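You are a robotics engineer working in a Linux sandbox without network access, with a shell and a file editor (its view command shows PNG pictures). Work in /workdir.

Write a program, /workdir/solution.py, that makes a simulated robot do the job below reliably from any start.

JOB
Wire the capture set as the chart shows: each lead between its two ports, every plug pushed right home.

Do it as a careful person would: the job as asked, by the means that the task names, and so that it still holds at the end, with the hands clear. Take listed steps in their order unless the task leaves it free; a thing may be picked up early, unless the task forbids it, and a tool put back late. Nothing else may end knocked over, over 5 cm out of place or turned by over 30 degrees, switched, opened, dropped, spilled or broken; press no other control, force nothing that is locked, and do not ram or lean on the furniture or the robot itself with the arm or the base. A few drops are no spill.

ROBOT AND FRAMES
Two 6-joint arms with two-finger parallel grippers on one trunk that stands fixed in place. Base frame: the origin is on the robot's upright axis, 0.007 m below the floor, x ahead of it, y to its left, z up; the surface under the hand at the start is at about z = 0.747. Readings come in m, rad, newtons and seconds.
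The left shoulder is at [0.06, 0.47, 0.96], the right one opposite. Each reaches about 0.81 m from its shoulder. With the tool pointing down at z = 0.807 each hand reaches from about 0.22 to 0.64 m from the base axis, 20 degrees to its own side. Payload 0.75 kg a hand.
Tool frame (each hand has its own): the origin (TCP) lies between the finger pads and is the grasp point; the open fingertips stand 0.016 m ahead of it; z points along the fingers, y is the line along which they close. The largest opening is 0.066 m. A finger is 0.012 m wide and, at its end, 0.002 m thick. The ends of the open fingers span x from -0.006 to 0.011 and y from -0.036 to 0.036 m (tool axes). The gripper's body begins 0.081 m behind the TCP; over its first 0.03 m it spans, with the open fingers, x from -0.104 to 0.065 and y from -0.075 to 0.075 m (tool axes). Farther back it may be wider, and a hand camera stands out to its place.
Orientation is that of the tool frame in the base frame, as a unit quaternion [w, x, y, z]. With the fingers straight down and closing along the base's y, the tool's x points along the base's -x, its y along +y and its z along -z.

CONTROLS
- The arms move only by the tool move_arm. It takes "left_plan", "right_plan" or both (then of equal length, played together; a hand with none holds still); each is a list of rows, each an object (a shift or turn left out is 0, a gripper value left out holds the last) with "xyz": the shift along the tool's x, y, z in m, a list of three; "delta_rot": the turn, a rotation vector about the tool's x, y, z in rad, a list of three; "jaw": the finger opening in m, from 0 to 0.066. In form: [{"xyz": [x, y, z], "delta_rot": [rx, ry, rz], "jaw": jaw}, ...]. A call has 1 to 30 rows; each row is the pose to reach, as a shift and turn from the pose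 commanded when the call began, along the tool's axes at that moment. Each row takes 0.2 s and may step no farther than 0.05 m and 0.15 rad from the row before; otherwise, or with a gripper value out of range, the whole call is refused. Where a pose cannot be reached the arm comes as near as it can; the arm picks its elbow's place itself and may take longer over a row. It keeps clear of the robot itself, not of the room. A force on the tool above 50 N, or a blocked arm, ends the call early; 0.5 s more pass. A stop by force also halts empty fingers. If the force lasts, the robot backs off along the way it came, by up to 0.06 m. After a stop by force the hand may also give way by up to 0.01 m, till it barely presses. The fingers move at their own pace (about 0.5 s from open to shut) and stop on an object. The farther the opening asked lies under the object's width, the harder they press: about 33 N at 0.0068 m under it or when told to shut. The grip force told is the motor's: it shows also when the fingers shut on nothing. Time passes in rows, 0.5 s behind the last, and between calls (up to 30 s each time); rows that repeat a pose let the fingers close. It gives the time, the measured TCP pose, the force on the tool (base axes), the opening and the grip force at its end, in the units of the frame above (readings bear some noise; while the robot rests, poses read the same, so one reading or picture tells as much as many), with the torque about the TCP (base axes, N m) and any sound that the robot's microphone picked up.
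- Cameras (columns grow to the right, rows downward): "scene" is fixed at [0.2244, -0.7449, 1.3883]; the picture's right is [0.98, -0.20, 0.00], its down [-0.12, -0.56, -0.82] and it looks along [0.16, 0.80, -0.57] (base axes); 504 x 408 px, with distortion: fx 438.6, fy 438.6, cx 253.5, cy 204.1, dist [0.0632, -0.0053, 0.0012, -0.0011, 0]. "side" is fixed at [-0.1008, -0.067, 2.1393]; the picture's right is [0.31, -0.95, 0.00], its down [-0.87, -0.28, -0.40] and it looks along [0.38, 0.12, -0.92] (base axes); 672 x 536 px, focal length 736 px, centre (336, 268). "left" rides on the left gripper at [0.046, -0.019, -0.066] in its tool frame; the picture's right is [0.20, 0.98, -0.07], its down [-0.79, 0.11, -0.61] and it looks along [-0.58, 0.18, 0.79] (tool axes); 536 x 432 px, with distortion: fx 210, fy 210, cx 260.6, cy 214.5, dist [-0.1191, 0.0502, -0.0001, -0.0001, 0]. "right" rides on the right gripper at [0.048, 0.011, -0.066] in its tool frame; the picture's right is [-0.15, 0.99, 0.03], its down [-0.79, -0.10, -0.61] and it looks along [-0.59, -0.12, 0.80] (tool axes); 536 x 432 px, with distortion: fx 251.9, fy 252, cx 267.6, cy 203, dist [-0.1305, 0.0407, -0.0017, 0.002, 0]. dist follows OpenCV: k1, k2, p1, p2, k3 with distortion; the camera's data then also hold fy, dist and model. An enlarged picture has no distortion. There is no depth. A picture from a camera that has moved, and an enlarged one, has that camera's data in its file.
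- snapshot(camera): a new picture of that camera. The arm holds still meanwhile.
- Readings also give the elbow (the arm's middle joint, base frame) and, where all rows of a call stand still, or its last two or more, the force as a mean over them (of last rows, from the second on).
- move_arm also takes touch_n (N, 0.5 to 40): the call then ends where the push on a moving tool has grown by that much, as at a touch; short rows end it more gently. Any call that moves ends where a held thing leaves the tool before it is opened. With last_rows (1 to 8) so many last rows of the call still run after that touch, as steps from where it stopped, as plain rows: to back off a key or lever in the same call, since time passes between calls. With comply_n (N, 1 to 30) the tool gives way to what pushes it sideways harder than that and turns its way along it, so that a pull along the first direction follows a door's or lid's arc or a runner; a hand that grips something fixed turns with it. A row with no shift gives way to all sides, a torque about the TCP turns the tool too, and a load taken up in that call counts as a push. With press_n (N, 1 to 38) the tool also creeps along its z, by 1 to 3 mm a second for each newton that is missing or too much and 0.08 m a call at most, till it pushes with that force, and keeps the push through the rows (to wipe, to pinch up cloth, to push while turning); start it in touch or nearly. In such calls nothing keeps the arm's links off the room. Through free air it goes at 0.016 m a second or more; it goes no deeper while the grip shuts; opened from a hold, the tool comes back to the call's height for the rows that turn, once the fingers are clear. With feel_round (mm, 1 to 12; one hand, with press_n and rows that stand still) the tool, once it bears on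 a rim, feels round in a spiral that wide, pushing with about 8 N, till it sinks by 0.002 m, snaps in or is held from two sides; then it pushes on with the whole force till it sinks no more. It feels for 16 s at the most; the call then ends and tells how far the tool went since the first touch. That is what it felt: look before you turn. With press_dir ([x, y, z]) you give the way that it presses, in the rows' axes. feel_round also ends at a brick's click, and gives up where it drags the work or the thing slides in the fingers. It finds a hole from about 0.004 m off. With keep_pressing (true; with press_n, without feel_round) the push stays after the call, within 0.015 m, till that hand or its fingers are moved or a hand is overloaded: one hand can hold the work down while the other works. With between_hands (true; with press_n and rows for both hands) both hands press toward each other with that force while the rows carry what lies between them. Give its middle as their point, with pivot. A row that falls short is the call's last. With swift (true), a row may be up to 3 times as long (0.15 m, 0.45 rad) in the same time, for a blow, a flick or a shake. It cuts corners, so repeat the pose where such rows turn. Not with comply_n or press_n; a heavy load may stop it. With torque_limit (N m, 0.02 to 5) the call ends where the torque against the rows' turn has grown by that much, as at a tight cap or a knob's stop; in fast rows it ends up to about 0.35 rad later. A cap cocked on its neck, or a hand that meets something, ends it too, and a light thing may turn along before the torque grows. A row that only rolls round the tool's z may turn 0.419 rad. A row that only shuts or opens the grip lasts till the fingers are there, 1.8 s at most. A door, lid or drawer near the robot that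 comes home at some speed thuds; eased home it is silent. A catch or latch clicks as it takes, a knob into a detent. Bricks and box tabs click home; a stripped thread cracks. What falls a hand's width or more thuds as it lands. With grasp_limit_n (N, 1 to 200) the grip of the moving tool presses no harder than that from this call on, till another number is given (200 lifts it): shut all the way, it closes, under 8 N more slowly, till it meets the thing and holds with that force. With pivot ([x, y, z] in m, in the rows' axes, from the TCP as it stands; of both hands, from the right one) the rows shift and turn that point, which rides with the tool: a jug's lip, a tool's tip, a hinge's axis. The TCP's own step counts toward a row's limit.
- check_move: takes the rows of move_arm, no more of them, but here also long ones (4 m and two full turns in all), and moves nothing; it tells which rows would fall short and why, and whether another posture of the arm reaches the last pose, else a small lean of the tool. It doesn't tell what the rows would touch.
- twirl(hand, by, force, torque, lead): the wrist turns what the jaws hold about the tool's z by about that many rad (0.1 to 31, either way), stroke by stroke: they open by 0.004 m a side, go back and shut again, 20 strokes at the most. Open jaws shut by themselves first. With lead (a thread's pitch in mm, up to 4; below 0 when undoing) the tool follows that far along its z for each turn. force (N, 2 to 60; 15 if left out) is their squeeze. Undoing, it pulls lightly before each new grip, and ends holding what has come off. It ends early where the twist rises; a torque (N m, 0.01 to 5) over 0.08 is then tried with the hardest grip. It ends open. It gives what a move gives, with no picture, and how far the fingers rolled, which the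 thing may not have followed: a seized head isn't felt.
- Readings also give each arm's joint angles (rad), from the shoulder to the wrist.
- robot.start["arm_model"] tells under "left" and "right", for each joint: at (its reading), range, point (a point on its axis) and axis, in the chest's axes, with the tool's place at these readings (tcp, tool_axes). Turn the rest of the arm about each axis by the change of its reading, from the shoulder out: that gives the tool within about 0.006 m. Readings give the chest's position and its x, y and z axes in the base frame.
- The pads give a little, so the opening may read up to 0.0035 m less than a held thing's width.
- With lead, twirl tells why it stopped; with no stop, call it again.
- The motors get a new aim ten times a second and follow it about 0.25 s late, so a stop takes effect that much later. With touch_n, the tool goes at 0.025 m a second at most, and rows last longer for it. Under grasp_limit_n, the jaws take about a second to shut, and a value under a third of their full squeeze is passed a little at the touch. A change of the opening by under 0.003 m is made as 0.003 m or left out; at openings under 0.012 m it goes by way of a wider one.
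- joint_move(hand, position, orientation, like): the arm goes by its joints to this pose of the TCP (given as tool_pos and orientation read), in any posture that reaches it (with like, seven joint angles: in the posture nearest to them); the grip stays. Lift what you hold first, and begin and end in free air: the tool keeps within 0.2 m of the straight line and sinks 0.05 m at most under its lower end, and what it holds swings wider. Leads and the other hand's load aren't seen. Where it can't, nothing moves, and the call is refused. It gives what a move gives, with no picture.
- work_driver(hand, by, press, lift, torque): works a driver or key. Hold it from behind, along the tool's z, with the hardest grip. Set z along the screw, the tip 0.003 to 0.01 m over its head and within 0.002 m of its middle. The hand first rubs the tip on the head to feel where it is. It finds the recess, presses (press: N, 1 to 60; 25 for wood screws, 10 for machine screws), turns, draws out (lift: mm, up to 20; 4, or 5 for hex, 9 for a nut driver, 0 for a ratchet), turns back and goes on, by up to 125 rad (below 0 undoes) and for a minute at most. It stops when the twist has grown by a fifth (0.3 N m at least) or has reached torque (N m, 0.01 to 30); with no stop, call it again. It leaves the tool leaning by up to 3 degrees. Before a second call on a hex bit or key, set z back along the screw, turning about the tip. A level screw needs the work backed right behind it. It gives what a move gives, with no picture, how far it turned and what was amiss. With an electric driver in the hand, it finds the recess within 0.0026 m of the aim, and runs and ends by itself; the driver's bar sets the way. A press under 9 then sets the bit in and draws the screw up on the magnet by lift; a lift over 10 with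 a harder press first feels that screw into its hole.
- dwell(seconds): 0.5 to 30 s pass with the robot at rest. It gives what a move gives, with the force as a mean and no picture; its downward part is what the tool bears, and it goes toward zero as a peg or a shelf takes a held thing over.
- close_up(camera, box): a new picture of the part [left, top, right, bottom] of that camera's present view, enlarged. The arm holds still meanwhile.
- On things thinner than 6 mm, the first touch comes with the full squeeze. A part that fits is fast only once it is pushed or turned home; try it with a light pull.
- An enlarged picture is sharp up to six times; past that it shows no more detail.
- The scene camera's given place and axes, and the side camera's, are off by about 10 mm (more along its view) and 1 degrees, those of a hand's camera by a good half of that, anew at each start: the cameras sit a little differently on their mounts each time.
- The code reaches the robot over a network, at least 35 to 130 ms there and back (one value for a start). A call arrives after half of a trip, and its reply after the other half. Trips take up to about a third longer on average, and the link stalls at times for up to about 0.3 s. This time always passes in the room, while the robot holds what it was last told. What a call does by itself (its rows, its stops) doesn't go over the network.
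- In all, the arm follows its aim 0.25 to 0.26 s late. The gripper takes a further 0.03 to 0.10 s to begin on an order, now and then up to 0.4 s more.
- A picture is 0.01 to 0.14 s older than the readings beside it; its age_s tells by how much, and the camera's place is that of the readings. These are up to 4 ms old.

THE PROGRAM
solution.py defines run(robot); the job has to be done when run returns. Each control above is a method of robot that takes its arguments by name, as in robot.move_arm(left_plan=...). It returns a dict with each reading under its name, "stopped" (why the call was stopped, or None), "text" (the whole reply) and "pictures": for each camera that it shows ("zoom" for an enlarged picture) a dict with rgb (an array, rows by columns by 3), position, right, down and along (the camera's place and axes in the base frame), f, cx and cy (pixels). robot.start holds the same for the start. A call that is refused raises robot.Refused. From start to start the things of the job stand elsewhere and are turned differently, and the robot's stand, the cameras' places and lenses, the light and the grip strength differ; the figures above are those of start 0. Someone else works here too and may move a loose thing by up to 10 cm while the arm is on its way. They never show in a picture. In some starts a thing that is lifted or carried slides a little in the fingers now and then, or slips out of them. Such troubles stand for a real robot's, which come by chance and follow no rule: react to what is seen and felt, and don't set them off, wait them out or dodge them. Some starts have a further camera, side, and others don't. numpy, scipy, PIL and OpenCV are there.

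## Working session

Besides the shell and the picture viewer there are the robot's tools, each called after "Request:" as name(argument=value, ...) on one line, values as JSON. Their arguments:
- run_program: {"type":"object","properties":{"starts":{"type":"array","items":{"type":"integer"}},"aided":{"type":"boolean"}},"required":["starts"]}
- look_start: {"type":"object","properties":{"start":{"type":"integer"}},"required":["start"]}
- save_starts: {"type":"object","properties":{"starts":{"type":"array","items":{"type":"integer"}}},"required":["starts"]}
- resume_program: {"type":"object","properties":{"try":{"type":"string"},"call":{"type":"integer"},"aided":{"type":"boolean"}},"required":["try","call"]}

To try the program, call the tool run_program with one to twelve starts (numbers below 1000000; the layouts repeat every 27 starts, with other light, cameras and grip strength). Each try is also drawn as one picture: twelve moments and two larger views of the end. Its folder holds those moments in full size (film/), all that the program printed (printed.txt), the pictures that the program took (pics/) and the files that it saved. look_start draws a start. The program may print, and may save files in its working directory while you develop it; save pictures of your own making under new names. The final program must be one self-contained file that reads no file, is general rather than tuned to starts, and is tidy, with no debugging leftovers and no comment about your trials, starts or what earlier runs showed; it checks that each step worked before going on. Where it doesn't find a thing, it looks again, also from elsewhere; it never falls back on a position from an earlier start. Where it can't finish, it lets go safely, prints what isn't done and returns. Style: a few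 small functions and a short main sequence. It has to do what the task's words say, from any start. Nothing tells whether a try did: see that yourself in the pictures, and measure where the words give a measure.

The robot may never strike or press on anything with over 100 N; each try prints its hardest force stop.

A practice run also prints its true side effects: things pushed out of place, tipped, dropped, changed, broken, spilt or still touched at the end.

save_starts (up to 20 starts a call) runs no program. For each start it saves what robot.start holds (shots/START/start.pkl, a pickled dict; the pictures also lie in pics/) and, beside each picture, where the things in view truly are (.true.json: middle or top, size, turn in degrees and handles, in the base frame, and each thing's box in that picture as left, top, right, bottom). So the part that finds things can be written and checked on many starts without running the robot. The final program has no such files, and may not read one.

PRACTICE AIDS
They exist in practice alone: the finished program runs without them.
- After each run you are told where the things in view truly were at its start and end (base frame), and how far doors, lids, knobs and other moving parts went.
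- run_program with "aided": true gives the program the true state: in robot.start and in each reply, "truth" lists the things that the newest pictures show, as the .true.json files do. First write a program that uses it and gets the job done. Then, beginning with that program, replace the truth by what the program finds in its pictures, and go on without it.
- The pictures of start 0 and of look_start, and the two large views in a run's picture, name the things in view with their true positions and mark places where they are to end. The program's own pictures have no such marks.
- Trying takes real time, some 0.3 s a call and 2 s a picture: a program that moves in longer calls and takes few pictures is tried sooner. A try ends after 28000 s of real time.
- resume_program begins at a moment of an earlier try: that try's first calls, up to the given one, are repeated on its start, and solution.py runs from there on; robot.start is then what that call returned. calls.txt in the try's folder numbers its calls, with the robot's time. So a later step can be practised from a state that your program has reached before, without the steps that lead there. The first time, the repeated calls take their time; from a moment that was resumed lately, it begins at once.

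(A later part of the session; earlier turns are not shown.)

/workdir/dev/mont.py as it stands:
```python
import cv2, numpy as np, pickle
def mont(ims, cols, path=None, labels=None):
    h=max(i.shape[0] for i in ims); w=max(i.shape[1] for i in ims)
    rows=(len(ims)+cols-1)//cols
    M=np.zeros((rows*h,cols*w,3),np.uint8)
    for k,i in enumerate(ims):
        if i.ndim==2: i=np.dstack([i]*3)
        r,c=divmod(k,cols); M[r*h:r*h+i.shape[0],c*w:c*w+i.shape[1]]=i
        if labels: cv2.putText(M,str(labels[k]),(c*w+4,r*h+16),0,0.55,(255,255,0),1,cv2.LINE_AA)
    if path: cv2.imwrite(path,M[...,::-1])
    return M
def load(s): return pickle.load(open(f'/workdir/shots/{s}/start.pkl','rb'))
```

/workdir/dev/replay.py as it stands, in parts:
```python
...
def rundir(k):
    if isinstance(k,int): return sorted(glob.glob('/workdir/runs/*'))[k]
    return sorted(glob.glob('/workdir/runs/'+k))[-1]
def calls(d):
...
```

```bash
cd /workdir/dev && cat build.py none.py sm.py lg.py ed.py; cat rec.py
```

```text
import glob,sys,re
src=''.join(open(f).read() for f in sorted(glob.glob('/workdir/dev/parts/*.py'))).rstrip()+'\n'
open('/workdir/dev/core.py','w').write(src+'\nimport os\ndef log(*a):\n    if os.environ.get("V"): print(*a)\ndef tru(*a): return None\n')
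if len(sys.argv)>1:
    if sys.argv[1]=='final': open('/workdir/solution.py','w').write(re.sub(r'(?m)^ *log\(.*\n','',src))
    else: open('/workdir/solution.py','w').write(src+'\n'+open('/workdir/dev/rec.py').read()+'\n'+open(sys.argv[1]).read())

# one line per move
import sys,re,glob
for d in sum((sorted(glob.glob('/workdir/runs/'+a+('' if 'start' in a else '_*')),key=lambda s:int(s.split('start')[-1])) for a in sys.argv[1:] if a!='all'),[]):
    print('#',d.split('/')[-1]); cur=[]; out=[]
    for l in open(d+'/log.txt'):
        l=re.sub(r'\[ ','[',re.sub(' +',' ',l.rstrip()))
        if 'head pan' in l: continue
        if l.startswith('=='):
            cur=[re.sub(r'\.\d*| c0.00','',l.split('|')[0][3:].replace(' c0.00','').replace('c0.','c')).replace('left','L').replace('right','R').strip()]; out.append(cur)
        elif l.startswith(' end'):
            m=re.match(r' end \((.*?)\) (\w+) \[(\S+)',l); cur.append('%s%s@%s'%('+' if m[2]=='True' else '-',m[1].replace(',','').replace(' ',''),m[3])+('' if m[2]=='True' or ' t' not in l else l[l.rindex(' t'):].strip()))
        elif l.startswith(' lay'): cur.append('lay')
        elif 'snap' in l and 'pop' not in l and 'stop' not in l: pass
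        elif l.startswith(' home?'):
            m=re.match(r' home\? \w+ \d+ (\S+) \[(\S+)',l)
            if float(m[1])<.5 or abs(float(m[2]))>2.5: cur.append('home%s/%s'%(m[1],m[2]))
        elif re.match(r' (TROUBLE|\[|!)',l): cur.append(l.strip()[:70])
    clean=0
    for c in out:
        if len(c)==2 and c[1][0]=='+' and 'all' not in sys.argv: print(c[0].split()[1][:2]+c[1].split('@')[0].split(',')[0],end=' '); clean=1
        else: print(('\n' if clean else '')+'  '+' '.join(c)[:260]); clean=0
    if clean: print()
# usage: lg.py run [first last] [full]
import sys,re
from replay import rundir
a,b=(int(sys.argv[2]),int(sys.argv[3])) if len(sys.argv)>3 else (0,1e9); full=sys.argv[-1]=='full'; n=0
for l in open(rundir(sys.argv[1])+'/log.txt'):
    if l.startswith('=='): n=int(l.split()[1]); l=l if full else l.split('|')[0]
    if a<=n<=b and (full or not re.match(r"  (in|aim)|fingers|cal|.*heard: snap|.*head pan",l)): print(re.sub(r'\[ ','[',re.sub(' +',' ',l.rstrip()))[:130])
def sub(p,*pairs):
    p='/workdir/dev/'+p; s=open(p).read()
    for a,b in zip(pairs[::2],pairs[1::2]):
        assert s.count(a)==1,(p,s.count(a),a); s=s.replace(a,b)
    open(p,'w').write(s)
def cut(p,a,b,new):
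    """replace from marker a up to (not including) marker b"""
    p='/workdir/dev/'+p; s=open(p).read(); i=s.index(a); j=s.index(b,i+1) if b else len(s)
    open(p,'w').write(s[:i]+new+s[j:])
import pickle, time
np.set_printoptions(precision=1,suppress=True,linewidth=200)
_log=[]
def log(*a):
    if not _log: _log.append(open('log.txt','w'))
    print(*a,file=_log[0],flush=True)
class Rec:
    """dev only: records every call"""
    def __init__(s,robot):
        s._r=robot; s.start=robot.start; s.Refused=robot.Refused; s.f=open('calls.pkl','wb'); pickle.dump(robot.start,s.f); s.n=0; s.truth=robot.start.get('truth')
    def __getattr__(s,name):
        def call(**kw):
            r=getattr(s._r,name)(**kw); s.n+=1
            if r.get('truth'): s.truth=r['truth']
            lite=dict(r); lite['pictures']={k:{a:b for a,b in p.items() if a!='rgb'} for k,p in r['pictures'].items()}
            pickle.dump((name,kw,lite),s.f); s.f.flush()
            if name not in('close_up','snapshot'):
                extra=[l for l in r['text'].split('\n') if not l.startswith(('left_','right_','chest','clock','stops so far','head pan')) and 'joints allow' not in l]
                if extra: log('   [%d]'%s.n,extra)
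            return r
        return call
def tru(arm,plug):
    """truth relative to a plug estimate: mm along/across/up, yaw, tilt"""
    T=[t for t in (arm.robot.truth or []) if t['name']==plug.colour+' plug']
    if not T: return ''
    sh=plug.shape; c=plug.pose@frame(((sh.nose-0.012)/2,0,0))
    t=min(T,key=lambda t:norm(t['centre']-c[:3,3]))
    return 'T%s a%.0f t%d'%(place(inv(c),np.array(t['centre']))*1000,(t['yaw']+90-np.degrees(heading(c))+180)%360-180,t['tilt']-90)
def tipat(arm,seat,hold,plug):
    tip=np.array([plug.shape.length/2+plug.shape.nose,0,0]); p=arm.pose@inv(hold)
    return '%s F%s %s'%((place(inv(seat)@p,tip)-tip)*1000,np.round(arm.force@seat[:3,:3]).astype(int),tru(arm,plug._replace(pose=p)))
def verdict(robot,bench):
    for a in bench.arms: a.look_at(place(bench.row,(-0.07,0.04+0.2*a.side,0)),0.18)
    return 'END %d'%robot.n
def keep_state(bench):
    pickle.dump((bench.state,[a.tips_seen for a in bench.arms]),open('state.pkl','wb'))
    return 'cal C%.3f %s sd %.2f'%(bench.state[-1],{tuple(t['size']) for t in bench.arms[0].robot.truth or [] if t['name']=='white plug' and t['size'][2]<.045},bench.misses(bench.state).std())
def report(survey,move):
    pairs=survey.plugs; B=survey.bench; arms=B.arms
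    im=np.full(survey.nearest.shape+(3,),120,np.uint8); im[np.isinf(survey.nearest)]=(90,60,90)
    for c,v in (('black',0),('white',255),('orange',(0,120,255)),('blue',(255,60,0))): im[survey.leads[c]>0]=v
    for p in pairs.values():
        a,b=(place(inv(survey.origin)@p.pose,np.array([[0,0,0],[0.025,0,0]]))[:,1::-1]/CELL).astype(int)
        cv2.line(im,tuple(map(int,a)),tuple(map(int,b)),(0,0,255) if move and p.fit==move.plug.fit else (0,255,0),2)
    im=im[::-1,::-1].copy()
    cv2.imwrite('map%04d.png'%arms[0].robot.n,im)
    return '== %d '%arms[0].robot.n+(' '.join(map(str,(move.port,move.arm.name,round(np.degrees(np.arcsin(move.hold[0,2]))),move.plug.pose[:2,3]*1000,round(np.degrees(heading(move.plug.pose))),'' if move.spot is None else 'STAGE%s g%d'%((move.spot-move.plug.pose)[:2,3]*1000,place(move.hold,TIP_CORNERS)[:,0].mean()*1000),'c%.2f'%roomiest(survey,move.plug)[1]))) if move else 'None')+' | '+' '.join('%s %.2f/%.1f'%(n[:2],p.fit,awkwardness(survey,n)) for n,p in pairs.items())
def zoom(robot,cam,point,half):
    p=robot.snapshot(camera=cam)['pictures'][cam]; l=place(inv(camera_pose(p)),np.array(point,float))
    K=np.array([[p['f'],0,p['cx']],[0,p['f'],p['cy']],[0,0,1]]); m=cv2.projectPoints(l[None],np.zeros(3),np.zeros(3),K,np.array(p.get('dist',np.zeros(5)),float))[0].ravel()
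    robot.close_up(camera=cam,box=[int(v) for v in (*(m-half),*(m+half))])
def keep_side(view,arm,plug,hold):
    v=view.around(arm.pose[:3,3],0.055)
    pickle.dump((v.rgb.astype('float16'),v.pose,v.focal,v.centre,arm.pose,arm.width,plug.colour,tuple(plug.shape),hold,[t for t in (arm.robot.truth or []) if t['name']==plug.colour+' plug']),open('side%04d.pkl'%arm.robot.n,'wb'))
    return ''
```

Request:
run_program(starts=[0,1,3,4,12,17], aided=true)

```text
start 0: the program ran to its end; ended at 1231 s after 659 calls; force stops 0; side effects: none; picture: runs/019_start0/film.png
truly, at the start (base frame, m): black lead middle [0.34, 0.405, 0.749]; black plug middle [0.444, 0.443, 0.753], turned -99.0 degrees; black plug middle [0.426, 0.335, 0.753], turned -99.0 degrees; white lead middle [0.346, 0.211, 0.75]; white plug middle [0.452, 0.251, 0.751], turned -101.0 degrees; white plug middle [0.428, 0.133, 0.752], turned -101.0 degrees; orange lead middle [0.308, 0.087, 0.748]; orange plug middle [0.428, 0.187, 0.752], turned -95.0 degrees; orange plug middle [0.405, -0.032, 0.751], turned -95.0 degrees; blue lead middle [0.332, -0.255, 0.749]; blue plug middle [0.411, -0.171, 0.753], turned -74.0 degrees; blue plug middle [0.444, -0.286, 0.753], turned -74.0 degrees; wiring chart middle [0.737, 0.354, 0.912], turned -89.0 degrees
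truly, at the end (base frame, m): black lead middle [0.429, 0.185, 0.762]; black plug middle [0.523, 0.234, 0.778], turned -89.0 degrees; black plug middle [0.523, 0.137, 0.778], turned -89.0 degrees; white lead middle [0.425, 0.36, 0.762]; white plug middle [0.518, 0.425, 0.778], turned -93.0 degrees; white plug middle [0.521, 0.304, 0.779], turned -89.0 degrees; orange lead middle [0.443, -0.142, 0.759]; orange plug middle [0.526, 0.032, 0.778], turned -85.0 degrees; orange plug middle [0.532, -0.281, 0.779], turned -88.0 degrees; blue lead middle [0.437, -0.081, 0.762]; blue plug middle [0.53, -0.019, 0.778], turned -88.0 degrees; blue plug middle [0.533, -0.164, 0.779], turned -88.0 degrees
All leads are plugged in.

start 1: the program ran to its end; ended at 886 s after 473 calls; force stops 0; side effects: none; picture: runs/019_start1/film.png
truly, at the start (base frame, m): black lead middle [0.284, 0.356, 0.733]; black plug middle [0.391, 0.385, 0.736], turned -105.0 degrees; black plug middle [0.362, 0.279, 0.736], turned -105.0 degrees; white lead middle [0.263, 0.109, 0.732]; white plug middle [0.316, 0.208, 0.734], turned -60.0 degrees; white plug middle [0.377, 0.105, 0.735], turned -59.0 degrees; orange lead middle [0.346, 0.033, 0.734]; orange plug middle [0.468, 0.128, 0.735], turned -96.0 degrees; orange plug middle [0.44, -0.09, 0.734], turned -97.0 degrees; blue lead middle [0.314, -0.028, 0.733]; blue plug middle [0.429, -0.011, 0.737], turned -111.0 degrees; blue plug middle [0.381, -0.121, 0.737], turned -113.0 degrees; wiring chart middle [0.677, 0.443, 0.898], turned -84.0 degrees; tea tray leaflet middle [0.735, -0.049, 0.861], turned 96.0 degrees
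truly, at the end (base frame, m): black lead middle [0.385, 0.248, 0.746]; black plug middle [0.473, 0.306, 0.763], turned -84.0 degrees; black plug middle [0.484, 0.21, 0.762], turned -85.0 degrees; white lead middle [0.368, 0.42, 0.747]; white plug middle [0.458, 0.496, 0.76], turned -85.0 degrees; white plug middle [0.466, 0.376, 0.763], turned -85.0 degrees; orange lead middle [0.425, -0.052, 0.749]; orange plug middle [0.495, 0.105, 0.762], turned -82.0 degrees; orange plug middle [0.53, -0.206, 0.761], turned -84.0 degrees; blue lead middle [0.415, -0.027, 0.744]; blue plug middle [0.502, 0.055, 0.762], turned -85.0 degrees; blue plug middle [0.519, -0.089, 0.762], turned -84.0 degrees
All leads are plugged in.

start 3: the program ran to its end; ended at 1330 s after 718 calls; force stops 0; side effects: none; picture: runs/019_start3/film.png
truly, at the start (base frame, m): black lead middle [0.238, 0.259, 0.736]; black plug middle [0.345, 0.288, 0.74], turned -104.0 degrees; black plug middle [0.318, 0.182, 0.74], turned -104.0 degrees; white lead middle [0.32, 0.034, 0.736]; white plug middle [0.383, 0.123, 0.738], turned -71.0 degrees; white plug middle [0.436, 0.014, 0.739], turned -68.0 degrees; orange lead middle [0.256, -0.049, 0.737]; orange plug middle [0.373, 0.053, 0.739], turned -94.0 degrees; orange plug middle [0.356, -0.166, 0.738], turned -94.0 degrees; blue lead middle [0.309, -0.304, 0.737]; blue plug middle [0.415, -0.256, 0.74], turned -97.0 degrees; blue plug middle [0.401, -0.375, 0.74], turned -97.0 degrees; tea tray leaflet middle [0.676, -0.17, 0.864], turned 86.0 degrees
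truly, at the end (base frame, m): black lead middle [0.374, 0.153, 0.75]; black plug middle [0.471, 0.197, 0.766], turned -91.0 degrees; black plug middle [0.467, 0.1, 0.766], turned -91.0 degrees; white lead middle [0.422, 0.371, 0.744]; white plug middle [0.481, 0.345, 0.738], turned 169.0 degrees; white plug middle [0.473, 0.267, 0.766], turned -91.0 degrees; orange lead middle [0.375, -0.152, 0.747]; orange plug middle [0.462, -0.005, 0.765], turned -89.0 degrees; orange plug middle [0.452, -0.317, 0.765], turned -92.0 degrees; blue lead middle [0.365, -0.119, 0.75]; blue plug middle [0.464, -0.055, 0.766], turned -92.0 degrees; blue plug middle [0.458, -0.201, 0.766], turned -91.0 degrees
Stopped: no loose plug is in sight and in reach.
Not plugged in: CHARGE.

start 4: the program ran to its end; ended at 1079 s after 569 calls; force stops 0; side effects: none; picture: runs/019_start4/film.png
truly, at the start (base frame, m): black lead middle [0.339, 0.35, 0.738]; black plug middle [0.428, 0.42, 0.741], turned -76.0 degrees; black plug middle [0.439, 0.317, 0.741], turned -78.0 degrees; white lead middle [0.353, 0.261, 0.739]; white plug middle [0.462, 0.255, 0.739], turned -126.0 degrees; white plug middle [0.401, 0.154, 0.74], turned -127.0 degrees; orange lead middle [0.367, 0.067, 0.737]; orange plug middle [0.499, 0.149, 0.74], turned -104.0 degrees; orange plug middle [0.447, -0.065, 0.739], turned -104.0 degrees; blue lead middle [0.285, -0.16, 0.737]; blue plug middle [0.39, -0.113, 0.741], turned -97.0 degrees; blue plug middle [0.375, -0.232, 0.741], turned -97.0 degrees
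truly, at the end (base frame, m): black lead middle [0.412, 0.155, 0.752]; black plug middle [0.507, 0.205, 0.768], turned -89.0 degrees; black plug middle [0.506, 0.107, 0.767], turned -89.0 degrees; white lead middle [0.412, 0.333, 0.75]; white plug middle [0.507, 0.395, 0.765], turned -92.0 degrees; white plug middle [0.506, 0.275, 0.767], turned -90.0 degrees; orange lead middle [0.418, -0.153, 0.748]; orange plug middle [0.507, 0.002, 0.766], turned -86.0 degrees; orange plug middle [0.509, -0.31, 0.765], turned -91.0 degrees; blue lead middle [0.415, -0.121, 0.749]; blue plug middle [0.509, -0.049, 0.766], turned -89.0 degrees; blue plug middle [0.511, -0.193, 0.766], turned -90.0 degrees
All leads are plugged in.

start 12: the program ran to its end; ended at 570 s after 314 calls; force stops 0; side effects: none; picture: runs/019_start12/film.png
truly, at the start (base frame, m): black lead middle [0.437, 0.321, 0.738]; black plug middle [0.539, 0.364, 0.742], turned -98.0 degrees; black plug middle [0.525, 0.254, 0.742], turned -97.0 degrees; white lead middle [0.331, 0.128, 0.739]; white plug middle [0.427, 0.181, 0.741], turned -94.0 degrees; white plug middle [0.427, 0.065, 0.741], turned -93.0 degrees; orange lead middle [0.391, 0.118, 0.738]; orange plug middle [0.535, 0.175, 0.741], turned -113.0 degrees; orange plug middle [0.446, -0.026, 0.74], turned -115.0 degrees; blue lead middle [0.309, -0.212, 0.738]; blue plug middle [0.417, -0.171, 0.742], turned -101.0 degrees; blue plug middle [0.395, -0.289, 0.742], turned -100.0 degrees
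truly, at the end (base frame, m): black lead middle [0.437, 0.321, 0.738]; black plug middle [0.539, 0.364, 0.742], turned -98.0 degrees; black plug middle [0.525, 0.254, 0.742], turned -97.0 degrees; white lead middle [0.366, 0.019, 0.745]; white plug middle [0.456, 0.027, 0.743], turned 121.0 degrees; white plug middle [0.447, 0.006, 0.746], turned 50.0 degrees; orange lead middle [0.452, -0.091, 0.747]; orange plug middle [0.549, 0.049, 0.768], turned -93.0 degrees; orange plug middle [0.525, -0.263, 0.766], turned -96.0 degrees; blue lead middle [0.298, -0.1, 0.738]; blue plug middle [0.371, 0.015, 0.743], turned -71.0 degrees; blue plug middle [0.392, -0.226, 0.742], turned -131.0 degrees
Stopped: the left arm stopped in row 4 (left hand): the held thing left the tool; the commanded pose is now the measured one.
Not plugged in: CHARGE, LOW, MAIN, POWER, LINK, DATA.

start 17: the program ran to its end; ended at 1101 s after 588 calls; force stops 0; side effects: none; picture: runs/019_start17/film.png
truly, at the start (base frame, m): black lead middle [0.322, 0.322, 0.742]; black plug middle [0.356, 0.428, 0.743], turned -49.0 degrees; black plug middle [0.428, 0.345, 0.743], turned -48.0 degrees; white lead middle [0.286, 0.211, 0.74]; white plug middle [0.383, 0.236, 0.743], turned -117.0 degrees; white plug middle [0.373, 0.14, 0.742], turned -97.0 degrees; orange lead middle [0.347, 0.013, 0.739]; orange plug middle [0.457, 0.143, 0.742], turned -91.0 degrees; orange plug middle [0.453, -0.077, 0.742], turned -91.0 degrees; blue lead middle [0.314, -0.189, 0.74]; blue plug middle [0.429, -0.179, 0.744], turned -116.0 degrees; blue plug middle [0.376, -0.287, 0.744], turned -116.0 degrees; wiring chart middle [0.674, 0.397, 0.897], turned -81.0 degrees; tea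 tray leaflet middle [0.733, -0.085, 0.864], turned 100.0 degrees
truly, at the end (base frame, m): black lead middle [0.395, 0.231, 0.753]; black plug middle [0.474, 0.254, 0.769], turned -84.0 degrees; black plug middle [0.485, 0.158, 0.769], turned -84.0 degrees; white lead middle [0.366, 0.363, 0.752]; white plug middle [0.453, 0.443, 0.769], turned -84.0 degrees; white plug middle [0.466, 0.323, 0.769], turned -84.0 degrees; orange lead middle [0.429, -0.124, 0.75]; orange plug middle [0.498, 0.054, 0.769], turned -82.0 degrees; orange plug middle [0.534, -0.258, 0.769], turned -83.0 degrees; blue lead middle [0.419, -0.08, 0.752]; blue plug middle [0.507, 0.003, 0.769], turned -83.0 degrees; blue plug middle [0.522, -0.141, 0.769], turned -83.0 degrees
All leads are plugged in.
```

```bash
cd /workdir/dev && python3 sm.py 019
```

```text
# 019_start0
TR+15 
  161 LOW L 15 [489 100] 14 STAGE[-4 91] g0 lay
PO+15 CH+12 MA+15 
  293 SYNC R 15 [408 -27] -50 STAGE[81 -50] g0 lay
  316 LINK R 25 [413 -171] 16 -30@-1.4t0 +15@0.5
SY+9 
  406 LOW L 20 [435 160] -64 -12@-7.3t-2 -30@-2.5t-7 -12@-7.4t-5 lay
LO+12 
  507 DATA R 15 [449 -260] -57 STAGE[-34 -29] g0 c13 lay [516] ['heard: pop']
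  524 DATA R 15 [422 -271] -34 STAGE[-38 -19] g10 c11 lay
DA+12 
  573 None home0.08/-2.3
SY+9 
  633 None
# 019_start1
  119 LINK L 20 [434 -10 ] -19 +24@-0.7 home0.94/-2.8
  158 LOW L 15 [384 105] 30 STAGE[68 66] g0 lay
TR+15 DA+15 
  253 POWER L 15 [368 279] -15 STAGE[71 12] g0 lay
CH+12 SY+12 PO+12 MA+12 LO+12 
  447 None
# 019_start3
  125 LOW L 15 [437 12] 21 STAGE[-9 82] g0 lay
TR+12 
  185 SYNC R 15 [358 -168 ] -4 STAGE[58 -6] g0 lay
LI+12 SY+9 
  275 MAIN L 15 [349 285] -14 STAGE[87 -0] g0 lay
  298 POWER L 15 [323 176] -30 STAGE[107 -1] g0 lay
CH+9 
  355 POWER L 15 [428 178] -4 STAGE[-1 -93] g0 lay
PO+9 MA+9 
  448 LOW L 15 [326 107] -80 STAGE[20 -39] g10 c06 lay [463] ['heard: pop']
LO+9 
  506 DATA R 15 [399 -315] -45 STAGE[-39 -17] g0 c13 lay [514] ['heard: pop']
  523 DATA R 10 [352 -315] -49 STAGE[-42 -15 ] g-40 c13 TROUBLE the fingers missed the blue plug 534
  540 DATA R 20 [356 -314 ] -41 c12 -30@-7.3t-7 -30@-7.7t-9 -30@-4.t-2 lay
DA+12 
  653 None home0.14/-6.2 home0.03/-2.1
SY+6 
  716 None
# 019_start4
TR+12 CH+9 
  196 LOW L 20 [397 73] -89 -18@8.6t0 lay
PO+12 
  280 MAIN L 20 [431 333] 57 +15@1.6 home0.6/4.
LO+12 
  351 SYNC R 15 [447 -64] 4 STAGE[19 -41] g0 lay
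  372 SYNC R 15 [467 -105] -6 STAGE[-0 -140] g0 lay
  395 LINK R 20 [390 -111] -6 [408] ['stopped in row 5 (right hand): the held thing left the tool; t TROUBLE the right arm stopped in row 5 (right hand): the held thing le
LI+12 
  452 DATA R 15 [379 -228] -47 STAGE[87 41] g0 lay
SY+9 DA+15 
  543 None home0.64/3.5
# 019_start12
TR+18 
  160 SYNC R 15 [445 -27] -25 STAGE[52 -30] g0 lay
  181 LINK R 15 [416 -171] -10 STAGE[-1 191] g0 lay
SY+12 
  241 LINK R 15 [456 -48 ] 14 STAGE[-91 63 ] g0 lay
  264 CHARGE L 20 [308 36] 72 TROUBLE the fingers missed the white plug 275
  281 CHARGE L 20 [307 35] 72 TROUBLE the fingers missed the white plug 292
  298 CHARGE L 20 [307 34] 73 TROUBLE the fingers missed the white plug 309 [310] ['stopped in row 4 (left hand): the held thing left the tool; th
# 019_start17
TR+12 PO+15 MA+9 LI+15 SY+12 DA+12 
  344 CHARGE L 20 [384 98 ] -63 [358] ['stopped in row 17 (left hand): the held thing left the tool; t TROUBLE the left arm stopped in row 17 (left hand): the held thing lef
  365 CHARGE L 15 [437 259] -27 STAGE[-7 45] g0 c10 lay
CH+9 
  415 LOW L 15 [465 238] -11 STAGE[-49 4] g-31 c77 lay [428] ['heard: pop']
LO+9 
  466 None home0.23/4.3
  494 MAIN L 20 [436 269] 30 -18@6.9t-5 lay
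MA+12 
  562 None
```

```bash
cd /workdir/dev && for s in 0 1 3 4 12 17; do grep "home?" ../runs/019_start$s/log.txt | head -8 | awk '{printf "%s %s  ", $2,$4}'; echo; done; grep -hE "light|tamp| grip" ../runs/019_start1/log.txt | sed 's/  */ /g' | head -45
```

```text
CHARGE 0.19  LOW 0.24  MAIN 0.19  POWER 0.2  TRACK 0.02  SYNC 0.02  LINK 0.03  DATA 0.01  
CHARGE 0.13  LOW 0.16  MAIN 0.21  POWER 0.23  TRACK 0.07  SYNC 0.01  LINK 0.03  DATA 0.01  
CHARGE 0.14  LOW 0.21  MAIN 0.23  POWER 0.23  TRACK 0.01  SYNC 0.03  LINK 0.03  DATA 0.02  
CHARGE 0.13  LOW 0.19  MAIN 0.25  POWER 0.27  TRACK 0.02  SYNC 0.02  LINK 0.03  DATA 0.03  
CHARGE 0.13  LOW 0.19  MAIN 0.22  POWER 0.21  TRACK 0.03  SYNC 0.02  LINK 0.03  DATA 0.02  
CHARGE 0.16  LOW 0.25  MAIN 0.21  POWER 0.23  TRACK 0.03  SYNC 0.01  LINK 0.03  DATA 0.02  
 light -0.4 [ 1.7 -3.3 5.6] T[-4.1 -5.7 -0.6] a-1 t0
 tamp [ 2.6 -3.4 4.3] [-0.6 0.5 6.6] T[-3.1 -5.4 -0.6] a-1 t0
 tamp [ 1.9 -2.9 -0.5] [ 0.6 -0.9 13.2] T[-4.1 -5.7 -0.6] a-1 t0
 tamp [ 2. -2.8 -0.5] [-1.8 1.1 18.3] T[-4.1 -5.7 -0.6] a-1 t0
 grip -1.1 [ 1.9 0. -0.5] T[-3.2 -2.4 -0.7] a0 t0
 light -0.2 [-0.7 0.6 2.7] T[-3.7 3.3 -1. ] a-0 t0
 tamp [-0.6 1.3 0.1] [-1.3 1.3 5.4] T[-3.2 4.2 -1. ] a-0 t0
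 tamp [-0.4 1.3 -0.4] [-4.4 5.2 16.1] T[-3.2 4.2 -1. ] a-0 t0
 tamp [-0.4 1.3 -0.3] [-5.3 4.9 19.2] T[-3.2 4.2 -1. ] a-0 t0
 grip -0.9 [-0.7 0. -0.4] T[-3.2 2.9 -1. ] a-0 t0
 light -0.2 [-1. -1.1 2.6] T[-3.5 -2.2 -1. ] a0 t0
 tamp [-0.1 -1.3 -0. ] [-6. 4.8 7. ] T[-3.5 -2.2 -1. ] a0 t0
 tamp [ 0.1 -1.2 -0.1] [-6.1 5.3 18.1] T[-3.5 -2.2 -1. ] a-1 t0
 tamp [ 0.1 -1.2 -0.2] [-5.7 3.1 23.7] T[-3.5 -2.2 -1. ] a-1 t0
 grip -1.2 [-0.2 0. -0.1] T[-3.5 -1.1 -1. ] a-0 t0
 light -0.4 [-1.1 1.5 3. ] T[-1. -3.4 -0.6] a-0 t0
 tamp [-0.9 0.6 0.1] [-2.8 -6.4 7.3] T[-0.3 -4.1 -0.6] a-0 t0
 tamp [-0.8 0.6 -0. ] [-4.1 -5.5 17.3] T[-0.3 -4.1 -0.6] a-0 t0
 tamp [-0.7 0.7 0.1] [-3.6 -5.9 19. ] T[-0.3 -4.1 -0.6] a-0 t0
 grip -1.1 [-0.9 0. -0.1] T[-1. -4. -0.6] a-0 t0
 light -0.4 [-1.7 0.2 1.6] T[-6.5 -1.5 -0.8] a0 t0
 tamp [-1.6 -0.2 1.1] [-5.5 1.6 11.5] T[-6.5 -1.5 -0.8] a0 t0
 tamp [-1. -0.2 -0.1] [-2. 1.1 17.7] T[-6.5 -1.5 -0.8] a0 t0
 tamp [-0.8 -0.2 -0.1] [-6.4 3.3 25. ] T[-6.5 -1.5 -0.8] a0 t0
 grip -0.6 [-0.5 0. 0.1] T[-5.6 -1. -0.8] a-0 t0
 light -0.4 [0.1 2.6 2.8] T[-2.4 6.8 -0.4] a-0 t0
 tamp [ 0.9 3.7 -0.2] [-2.9 4.3 7.1] T[-2.4 8.2 -1.4] a1 t0
 tamp [ 0.9 3.7 -0.1] [-4.4 3.6 16.9] T[-2.4 8.2 -1.4] a1 t0
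 tamp [ 0.9 3.7 -0.1] [-4.7 3.6 19.5] T[-2.4 8.2 -1.4] a1 t0
 grip -1.1 [ 1.7 0. -0. ] T[-1.6 3.8 -0.4] a0 t1
 light -0.6 [-2.6 1.2 4.2] T[-2.5 -2.8 -0.4] a-1 t-3
 tamp [-3. 1.7 3.3] [-1.1 -1. 7. ] T[-2.5 -2.8 -1.4] a-1 t0
 tamp [-3.4 1.7 0. ] [-4.6 -8.9 10.5] T[-2.5 -2.8 -1.4] a-1 t0
 tamp [-3.2 1.9 0. ] [-5.5 -9.5 18.4] T[-2.5 -2.8 -1.4] a-1 t0
 grip -1.1 [-3.5 0. 0.1] T[-3.1 -5.4 -0.4] a0 t0
 light -0.4 [-1.8 4.1 1.7] T[-5.1 4.4 -0.8] a-0 t0
 tamp [-1.5 4.4 1. ] [-5.2 2.7 11.2] T[-5.1 4.4 -0.8] a-0 t0
 tamp [-0.9 3.9 0.2] [-6.7 2.3 20.9] T[-5.1 4.4 -0.8] a1 t0
 tamp [-0.7 4. 0.2] [-8.1 4.5 26.9] T[-4.1 4.2 -0.8] a1 t0
 grip -0.6 [0.8 0. 0.8] T[-2. 0.7 0.2] a0 t1
 light -0.1 [-3.6 2.9 2.7] T[-5.7 5.3 -0.8] a-1 t0
 tamp [-3.5 3.2 2. ] [-6.6 0.9 11.8] T[-5.7 5.3 -0.8] a-1 t0
 tamp [-3.1 3.1 0.6] [-4.5 0.1 13.1] T[-5.1 6.1 -0.8] a-1 t0
 tamp [-2.8 3. 0.4] [-12.1 0.5 25.5] T[-5.1 6.1 -0.8] a0 t0
 grip -0.6 [-2.9 0. 0.5] T[-5.7 2.4 -0.8] a0 t0
```

```bash
cd /workdir/dev && cat maps.py pv.py; python3 lg.py 019_start0 507 530 full
```

```text
# usage: maps.py [L|R] run...  -> montage of survey maps
import sys
from replay import *
from mont import *
ims=[];lab=[]; part=sys.argv[1] if sys.argv[1] in 'LR' else ''
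for r in sys.argv[1+len(part):]:
    lg={int(l.split()[1]):l.split() for l in open(rundir(r)+'/log.txt') if l.startswith('==')}; prev=False
    for f in sorted(glob.glob(rundir(r)+'/map*.png')):
        n=int(f[-8:-4]); w=lg[n]; im=cv2.imread(f)[...,::-1]
        mine=not part or (w[2] in('CHARGE','LOW','MAIN','POWER'))==(part=='L') and w[2]!='None'
        if mine or prev:
            im=im[:,60:540] if part=='L' else im[:,-580:] if part=='R' else im
            ims.append(cv2.copyMakeBorder(cv2.resize(im,None,fx=.5,fy=.5,interpolation=cv2.INTER_AREA),2,2,2,2,0)); lab.append('%s:%d %s'%(r.split('start')[1],n,w[2][:2] if mine else ''))
        prev=mine
mont(ims,{'L':7,'R':6,'':4}[part],'/workdir/view/a.png',lab)
# usage: pv.py run first last [scale] [cols]
import sys
from replay import *
from mont import *
st,L=calls(rundir(sys.argv[1])); a,b=int(sys.argv[2]),int(sys.argv[3]); f=float(sys.argv[4]) if len(sys.argv)>4 else .5
ims=[];lab=[]
for n,c in enumerate(L,1):
    if a<=n<=b:
        for k,p in c[2]['pictures'].items():
            if c[0]=='snapshot' and len(sys.argv)<7: continue
            im=cv2.imread(p['file'])[...,::-1]
            if c[1]['camera'] in('left','right'): im=im[::-1,::-1]
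            im=(255*(im/255)**0.65).astype('uint8')
            ims.append(cv2.resize(im,None,fx=f,fy=f,interpolation=cv2.INTER_AREA)); lab.append('%d %s'%(n,c[1]['camera'][0]))
mont(ims,int(sys.argv[5]) if len(sys.argv)>5 else int(3/f),'/workdir/view/a.png',lab); print(len(ims))
== 507 DATA right 15 [449.3 -260.7] -57 STAGE[-34.9 -29.5] g0 c0.13 | DA 0.76/2.2
 hover 510 0.64 [-1.8 -0.4] T[-0.5 -1.9 -2. ] a-4 t0
 grip -1.2 [-0.7 0. 1.5] T[-0.7 -1.2 -2. ] a-0 t0
 lay down [414.4 -290.3]
 [516] ['heard: pop']
== 524 DATA right 15 [422.9 -271.6] -34 STAGE[-38.5 -19.3] g10 c0.11 | DA 0.92/2.2
 hover 527 0.93 [0. -1.6] T[-1.9 -0.3 -2. ] a1 t0
 grip -1.0 [0.4 0. -0.6] T[-2.5 -0.3 -2. ] a3 t0
 lay down [384.4 -290.9]
```

```bash
cd /workdir/dev && python3 maps.py 019_start0
```

```text
(no output)
```

View /workdir/view/a.png

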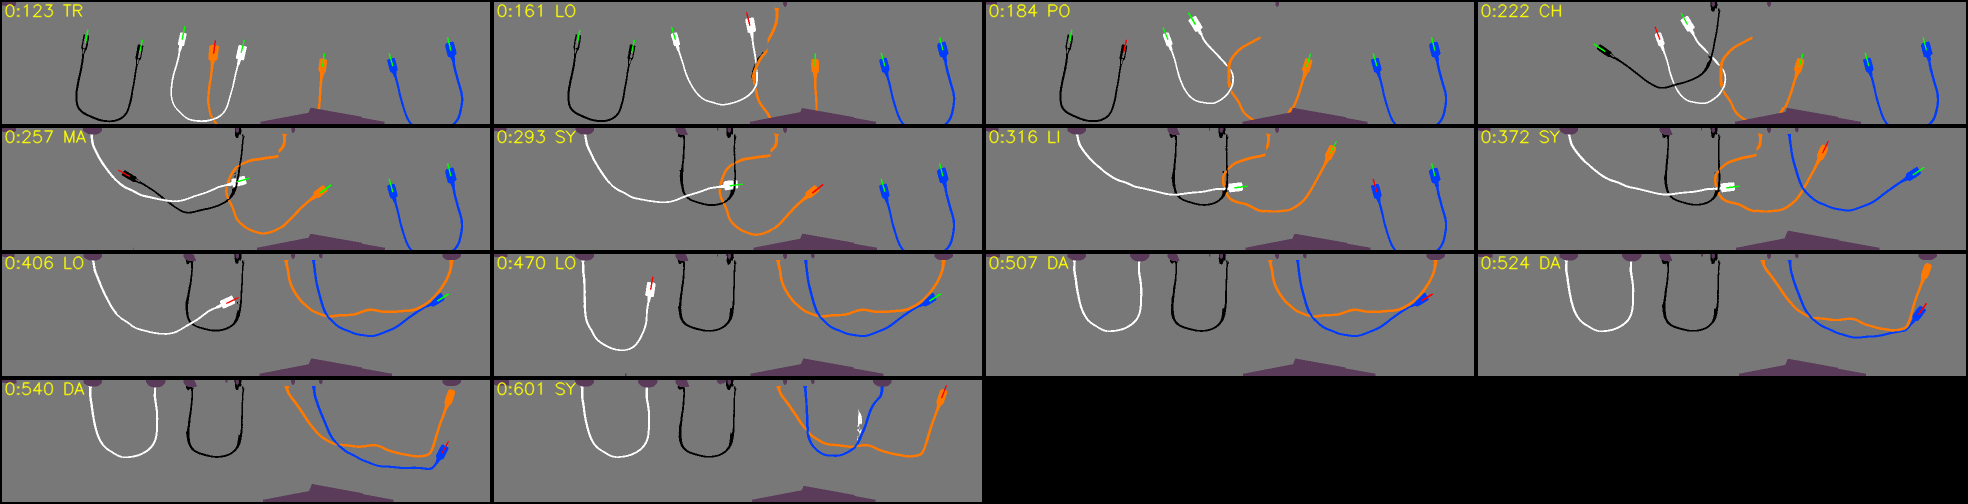

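```bash
cd /workdir/dev && python3 maps.py 019_start3 019_start12
```

```text
(no output)
```

View /workdir/view/a.png

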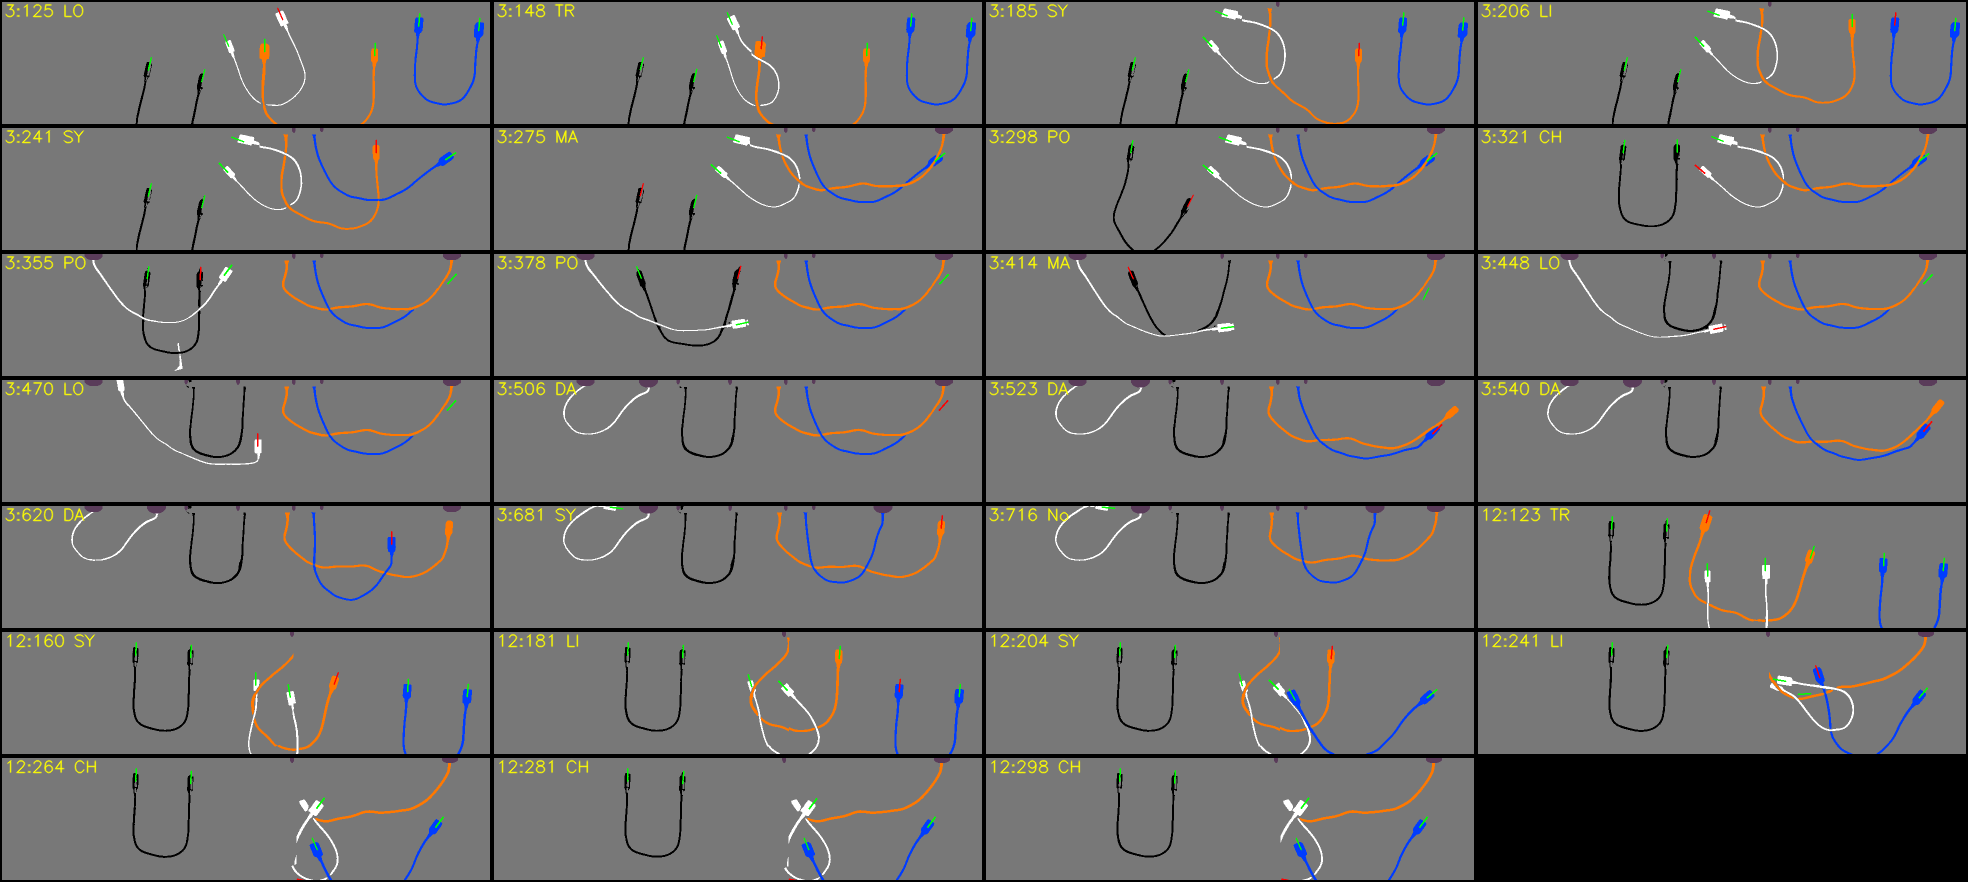

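```bash
cd /workdir/dev && cat an19.py | head -40; cat mont.py; ls ../shots/5 ../shots/5/pics; python3 -c "
import json
t=json.load(open('/workdir/shots/5/pics/000_scene.true.json'))
print(type(t)); print([ (x['name']) for x in (t if isinstance(t,list) else t['things'])])"; python3 -c "import mujoco" 2>&1 | tail -1; nproc
```

```text
from cal import *
import time
def survey_at(run,n,empty):
    B,view,L,lg=session(run); S=Survey(B,empty)
    for k in range(n-3,n+1): S.add(view(k))
    return S
if __name__=='__main__':
  for s in (0,1,3,4,12,17):
    run='018_start%d'%s; n=int(next(l for l in open(rundir(run)+'/log.txt') if l.startswith('==')).split()[1])
    t=time.time(); S=survey_at(run,n,list(COLOUR)); t1=time.time(); m=choose_move(S,dict.fromkeys(COLOUR,0)); t2=time.time()
    print(s,m.port,m.spot is not None and (m.spot-m.plug.pose)[:2,3]*1000,'%.1f %.1f'%(t1-t,t2-t1),[(a[:3],b[:3]) for a in CHART for b in CHART if S.lies_under(a,b)],' '.join('%s%.1f%s'%(p[:2],awkwardness(S,p),''.join(q[:2].lower() for q in in_the_way(S,p))) for p in S.plugs))
    t=time.time(); m=move_to(S.bench,S.plugs['LINK'],'LINK',handy_spots(S,S.plugs['LINK'],'LINK')); print('  ',m and (m.arm.name,m.spot[:2,3]*1000),'%.1f'%(time.time()-t),{p[:2]:[a.name[0]+str(round(np.degrees(np.arcsin(h[0,2])))) for a,h in plugging_holds(S.bench,S.plugs[p],p)][:3] for p in ('CHARGE','TRACK','LINK','SYNC')})
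    uncovered_spots(S,'LINK',0)
import cv2, numpy as np, pickle
def mont(ims, cols, path=None, labels=None):
    h=max(i.shape[0] for i in ims); w=max(i.shape[1] for i in ims)
    rows=(len(ims)+cols-1)//cols
    M=np.zeros((rows*h,cols*w,3),np.uint8)
    for k,i in enumerate(ims):
        if i.ndim==2: i=np.dstack([i]*3)
        r,c=divmod(k,cols); M[r*h:r*h+i.shape[0],c*w:c*w+i.shape[1]]=i
        if labels: cv2.putText(M,str(labels[k]),(c*w+4,r*h+16),0,0.55,(255,255,0),1,cv2.LINE_AA)
    if path: cv2.imwrite(path,M[...,::-1])
    return M
def load(s): return pickle.load(open(f'/workdir/shots/{s}/start.pkl','rb'))
../shots/5:
pics
start.pkl

../shots/5/pics:
000_left.json
000_left.png
000_left.true.json
000_right.json
000_right.png
000_right.true.json
000_scene.json
000_scene.png
000_scene.true.json
000_side.json
000_side.png
000_side.true.json
<class 'dict'>
['black lead', 'black plug', 'black plug', 'white lead', 'white plug', 'white plug', 'orange lead', 'orange plug', 'orange plug', 'blue lead', 'blue plug', 'blue plug', 'tea tray leaflet']
2
```

```bash
cd /workdir/dev && cat > an20.py <<'E'
from mont import *
import json,sys
ims=[];lab=[]
for s in range(27):
    st=load(s); p=st['pictures']['scene']
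    T=json.load(open(f'/workdir/shots/{s}/pics/000_scene.true.json'))['things']
    z=min(t['centre'][2] for t in T if 'plug' in t['name'])
    X,Y=np.meshgrid(np.arange(0.66,0.18,-0.003),np.arange(0.72,-0.45,-0.003),indexing='ij')
    P=np.stack([X,Y,X*0+z],-1).reshape(-1,3)
    R=np.array([p['right'],p['down'],p['along']]); L=(P-p['position'])@R.T
    K=np.array([[p['f'],0,p['cx']],[0,p['f'],p['cy']],[0,0,1]])
    uv=cv2.projectPoints(L,np.zeros(3),np.zeros(3),K,np.array(p.get('dist',np.zeros(5)),float))[0].reshape(*X.shape,2).astype('float32')
    im=cv2.remap(np.ascontiguousarray(p['rgb']),uv,None,cv2.INTER_LINEAR)
    ims.append(im); lab.append(s)
mont(ims,5,'/workdir/view/a.png',lab)
E
python3 an20.py
```

```text
(no output)
```

View /workdir/view/a.png

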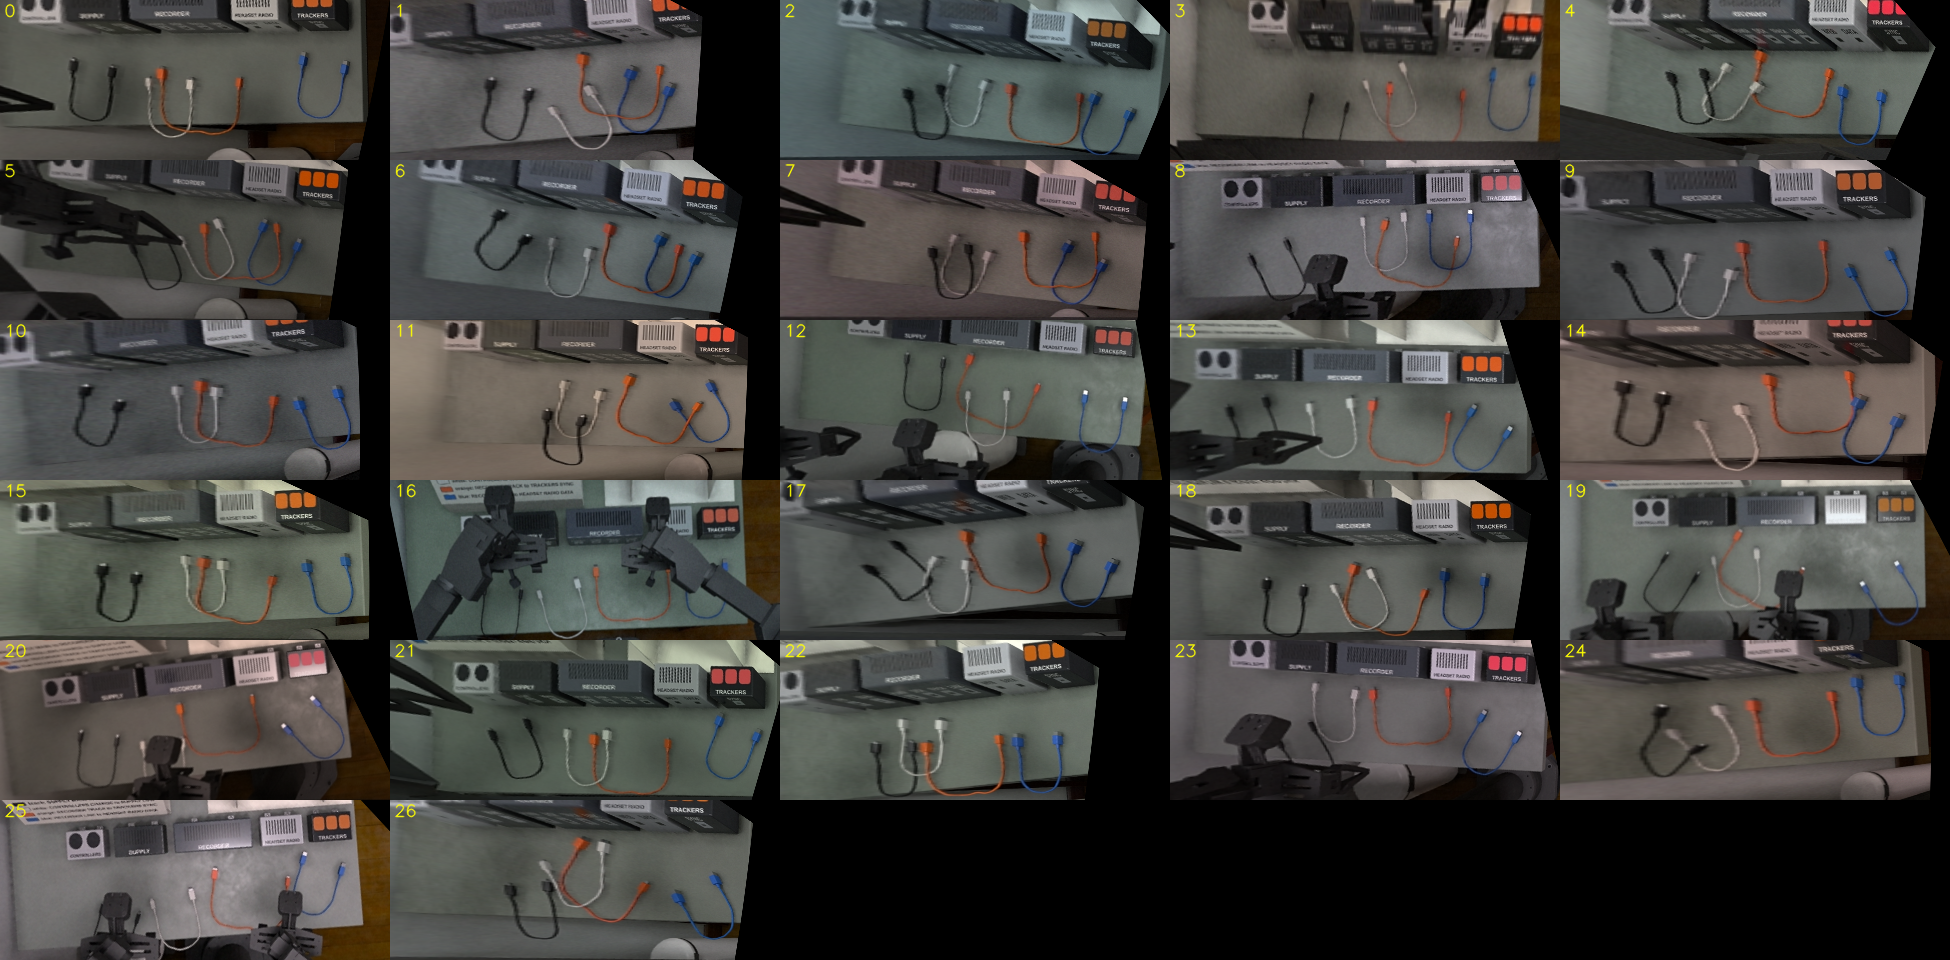

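```bash
cd /workdir/dev && python3 lg.py 019_start12 264 280 full; python3 lg.py 019_start3 523 535 full; python3 - <<'E'
from replay import *
st,L=calls(rundir('019_start3'))
for n in range(526,536): print(n,L[n-1][0],L[n-1][2].get('right_width'),L[n-1][2].get('right_gripper_force'))
st,L=calls(rundir('019_start12'))
for n in range(268,278): print(n,L[n-1][0],L[n-1][2].get('left_width'),L[n-1][2].get('left_gripper_force'))
E
python3 pv.py 019_start12 258 268 0.8 3
```

```text
== 264 CHARGE left 20 [308.1 36.1] 72 c0.00 | CH 0.61/0.1 LO 0.98/2.4 MA 0.96/3.3 PO 0.92/2.2 LI 0.94/2.5 DA 0.94/0.7
 hover 267 0.52 [-4.5 0.2] T[-24.2 -141.9 3.3] a48 t-11
 light -11.9 [-1.2 0.6 4.4] T[-24.2 -141.9 3.3] a48 t-11
 tamp [-1. 0.7 2.6] [0.8 -0.9 9.2] T[-25.2 -140.9 3.3] a48 t-10
 tamp [-0.9 0.6 1.7] [-4.6 6.2 17.5] T[-25.2 -140.9 3.3] a48 t-10
 tamp [-0.8 0.6 1.3] [4.2 -7.1 21. ] T[-25.2 -140.9 3.3] a48 t-10
 TROUBLE the fingers missed the white plug 275
== 523 DATA right 10 [352.4 -315.5] -49 STAGE[-42.5 -15. ] g-40 c0.13 | DA 0.77/2.2
 hover 526 0.87 [0. -0.4] T[0.9 3.3 0.8] a3 t0
 light -15.0 [-1.5 5.1 4.8] T[0.1 5.4 1.8] a6 t2
 tamp [-1.4 5.9 3.7] [-4.7 -4.4 12. ] T[0.1 5.4 1.8] a6 t2
 tamp [-1.2 5.9 3.3] [-4.8 -2. 17.7] T[0.1 5.4 1.8] a6 t2
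 tamp [-1.1 5.9 3. ] [-6.9 -4.5 23.5] T[0.1 5.4 1.8] a6 t2
 TROUBLE the fingers missed the blue plug 534
526 close_up None None
527 move_arm 0.0279 0.0
528 move_arm 0.0279 0.0
529 move_arm 0.0 14.9
530 move_arm 0.0 14.8
531 move_arm 0.0 15.0
532 move_arm 0.0 14.5
533 move_arm 0.0 14.9
534 move_arm 0.0 15.2
535 move_arm 0.0 14.9
268 move_arm 0.0249 0.1
269 move_arm 0.0249 0.0
270 move_arm 0.0 0.0
271 move_arm 0.0 0.1
272 move_arm 0.0 0.1
273 move_arm 0.0 0.1
274 move_arm 0.0 0.0
275 move_arm 0.0 0.2
276 move_arm 0.0 0.0
277 move_arm 0.0656 0.1
5
```

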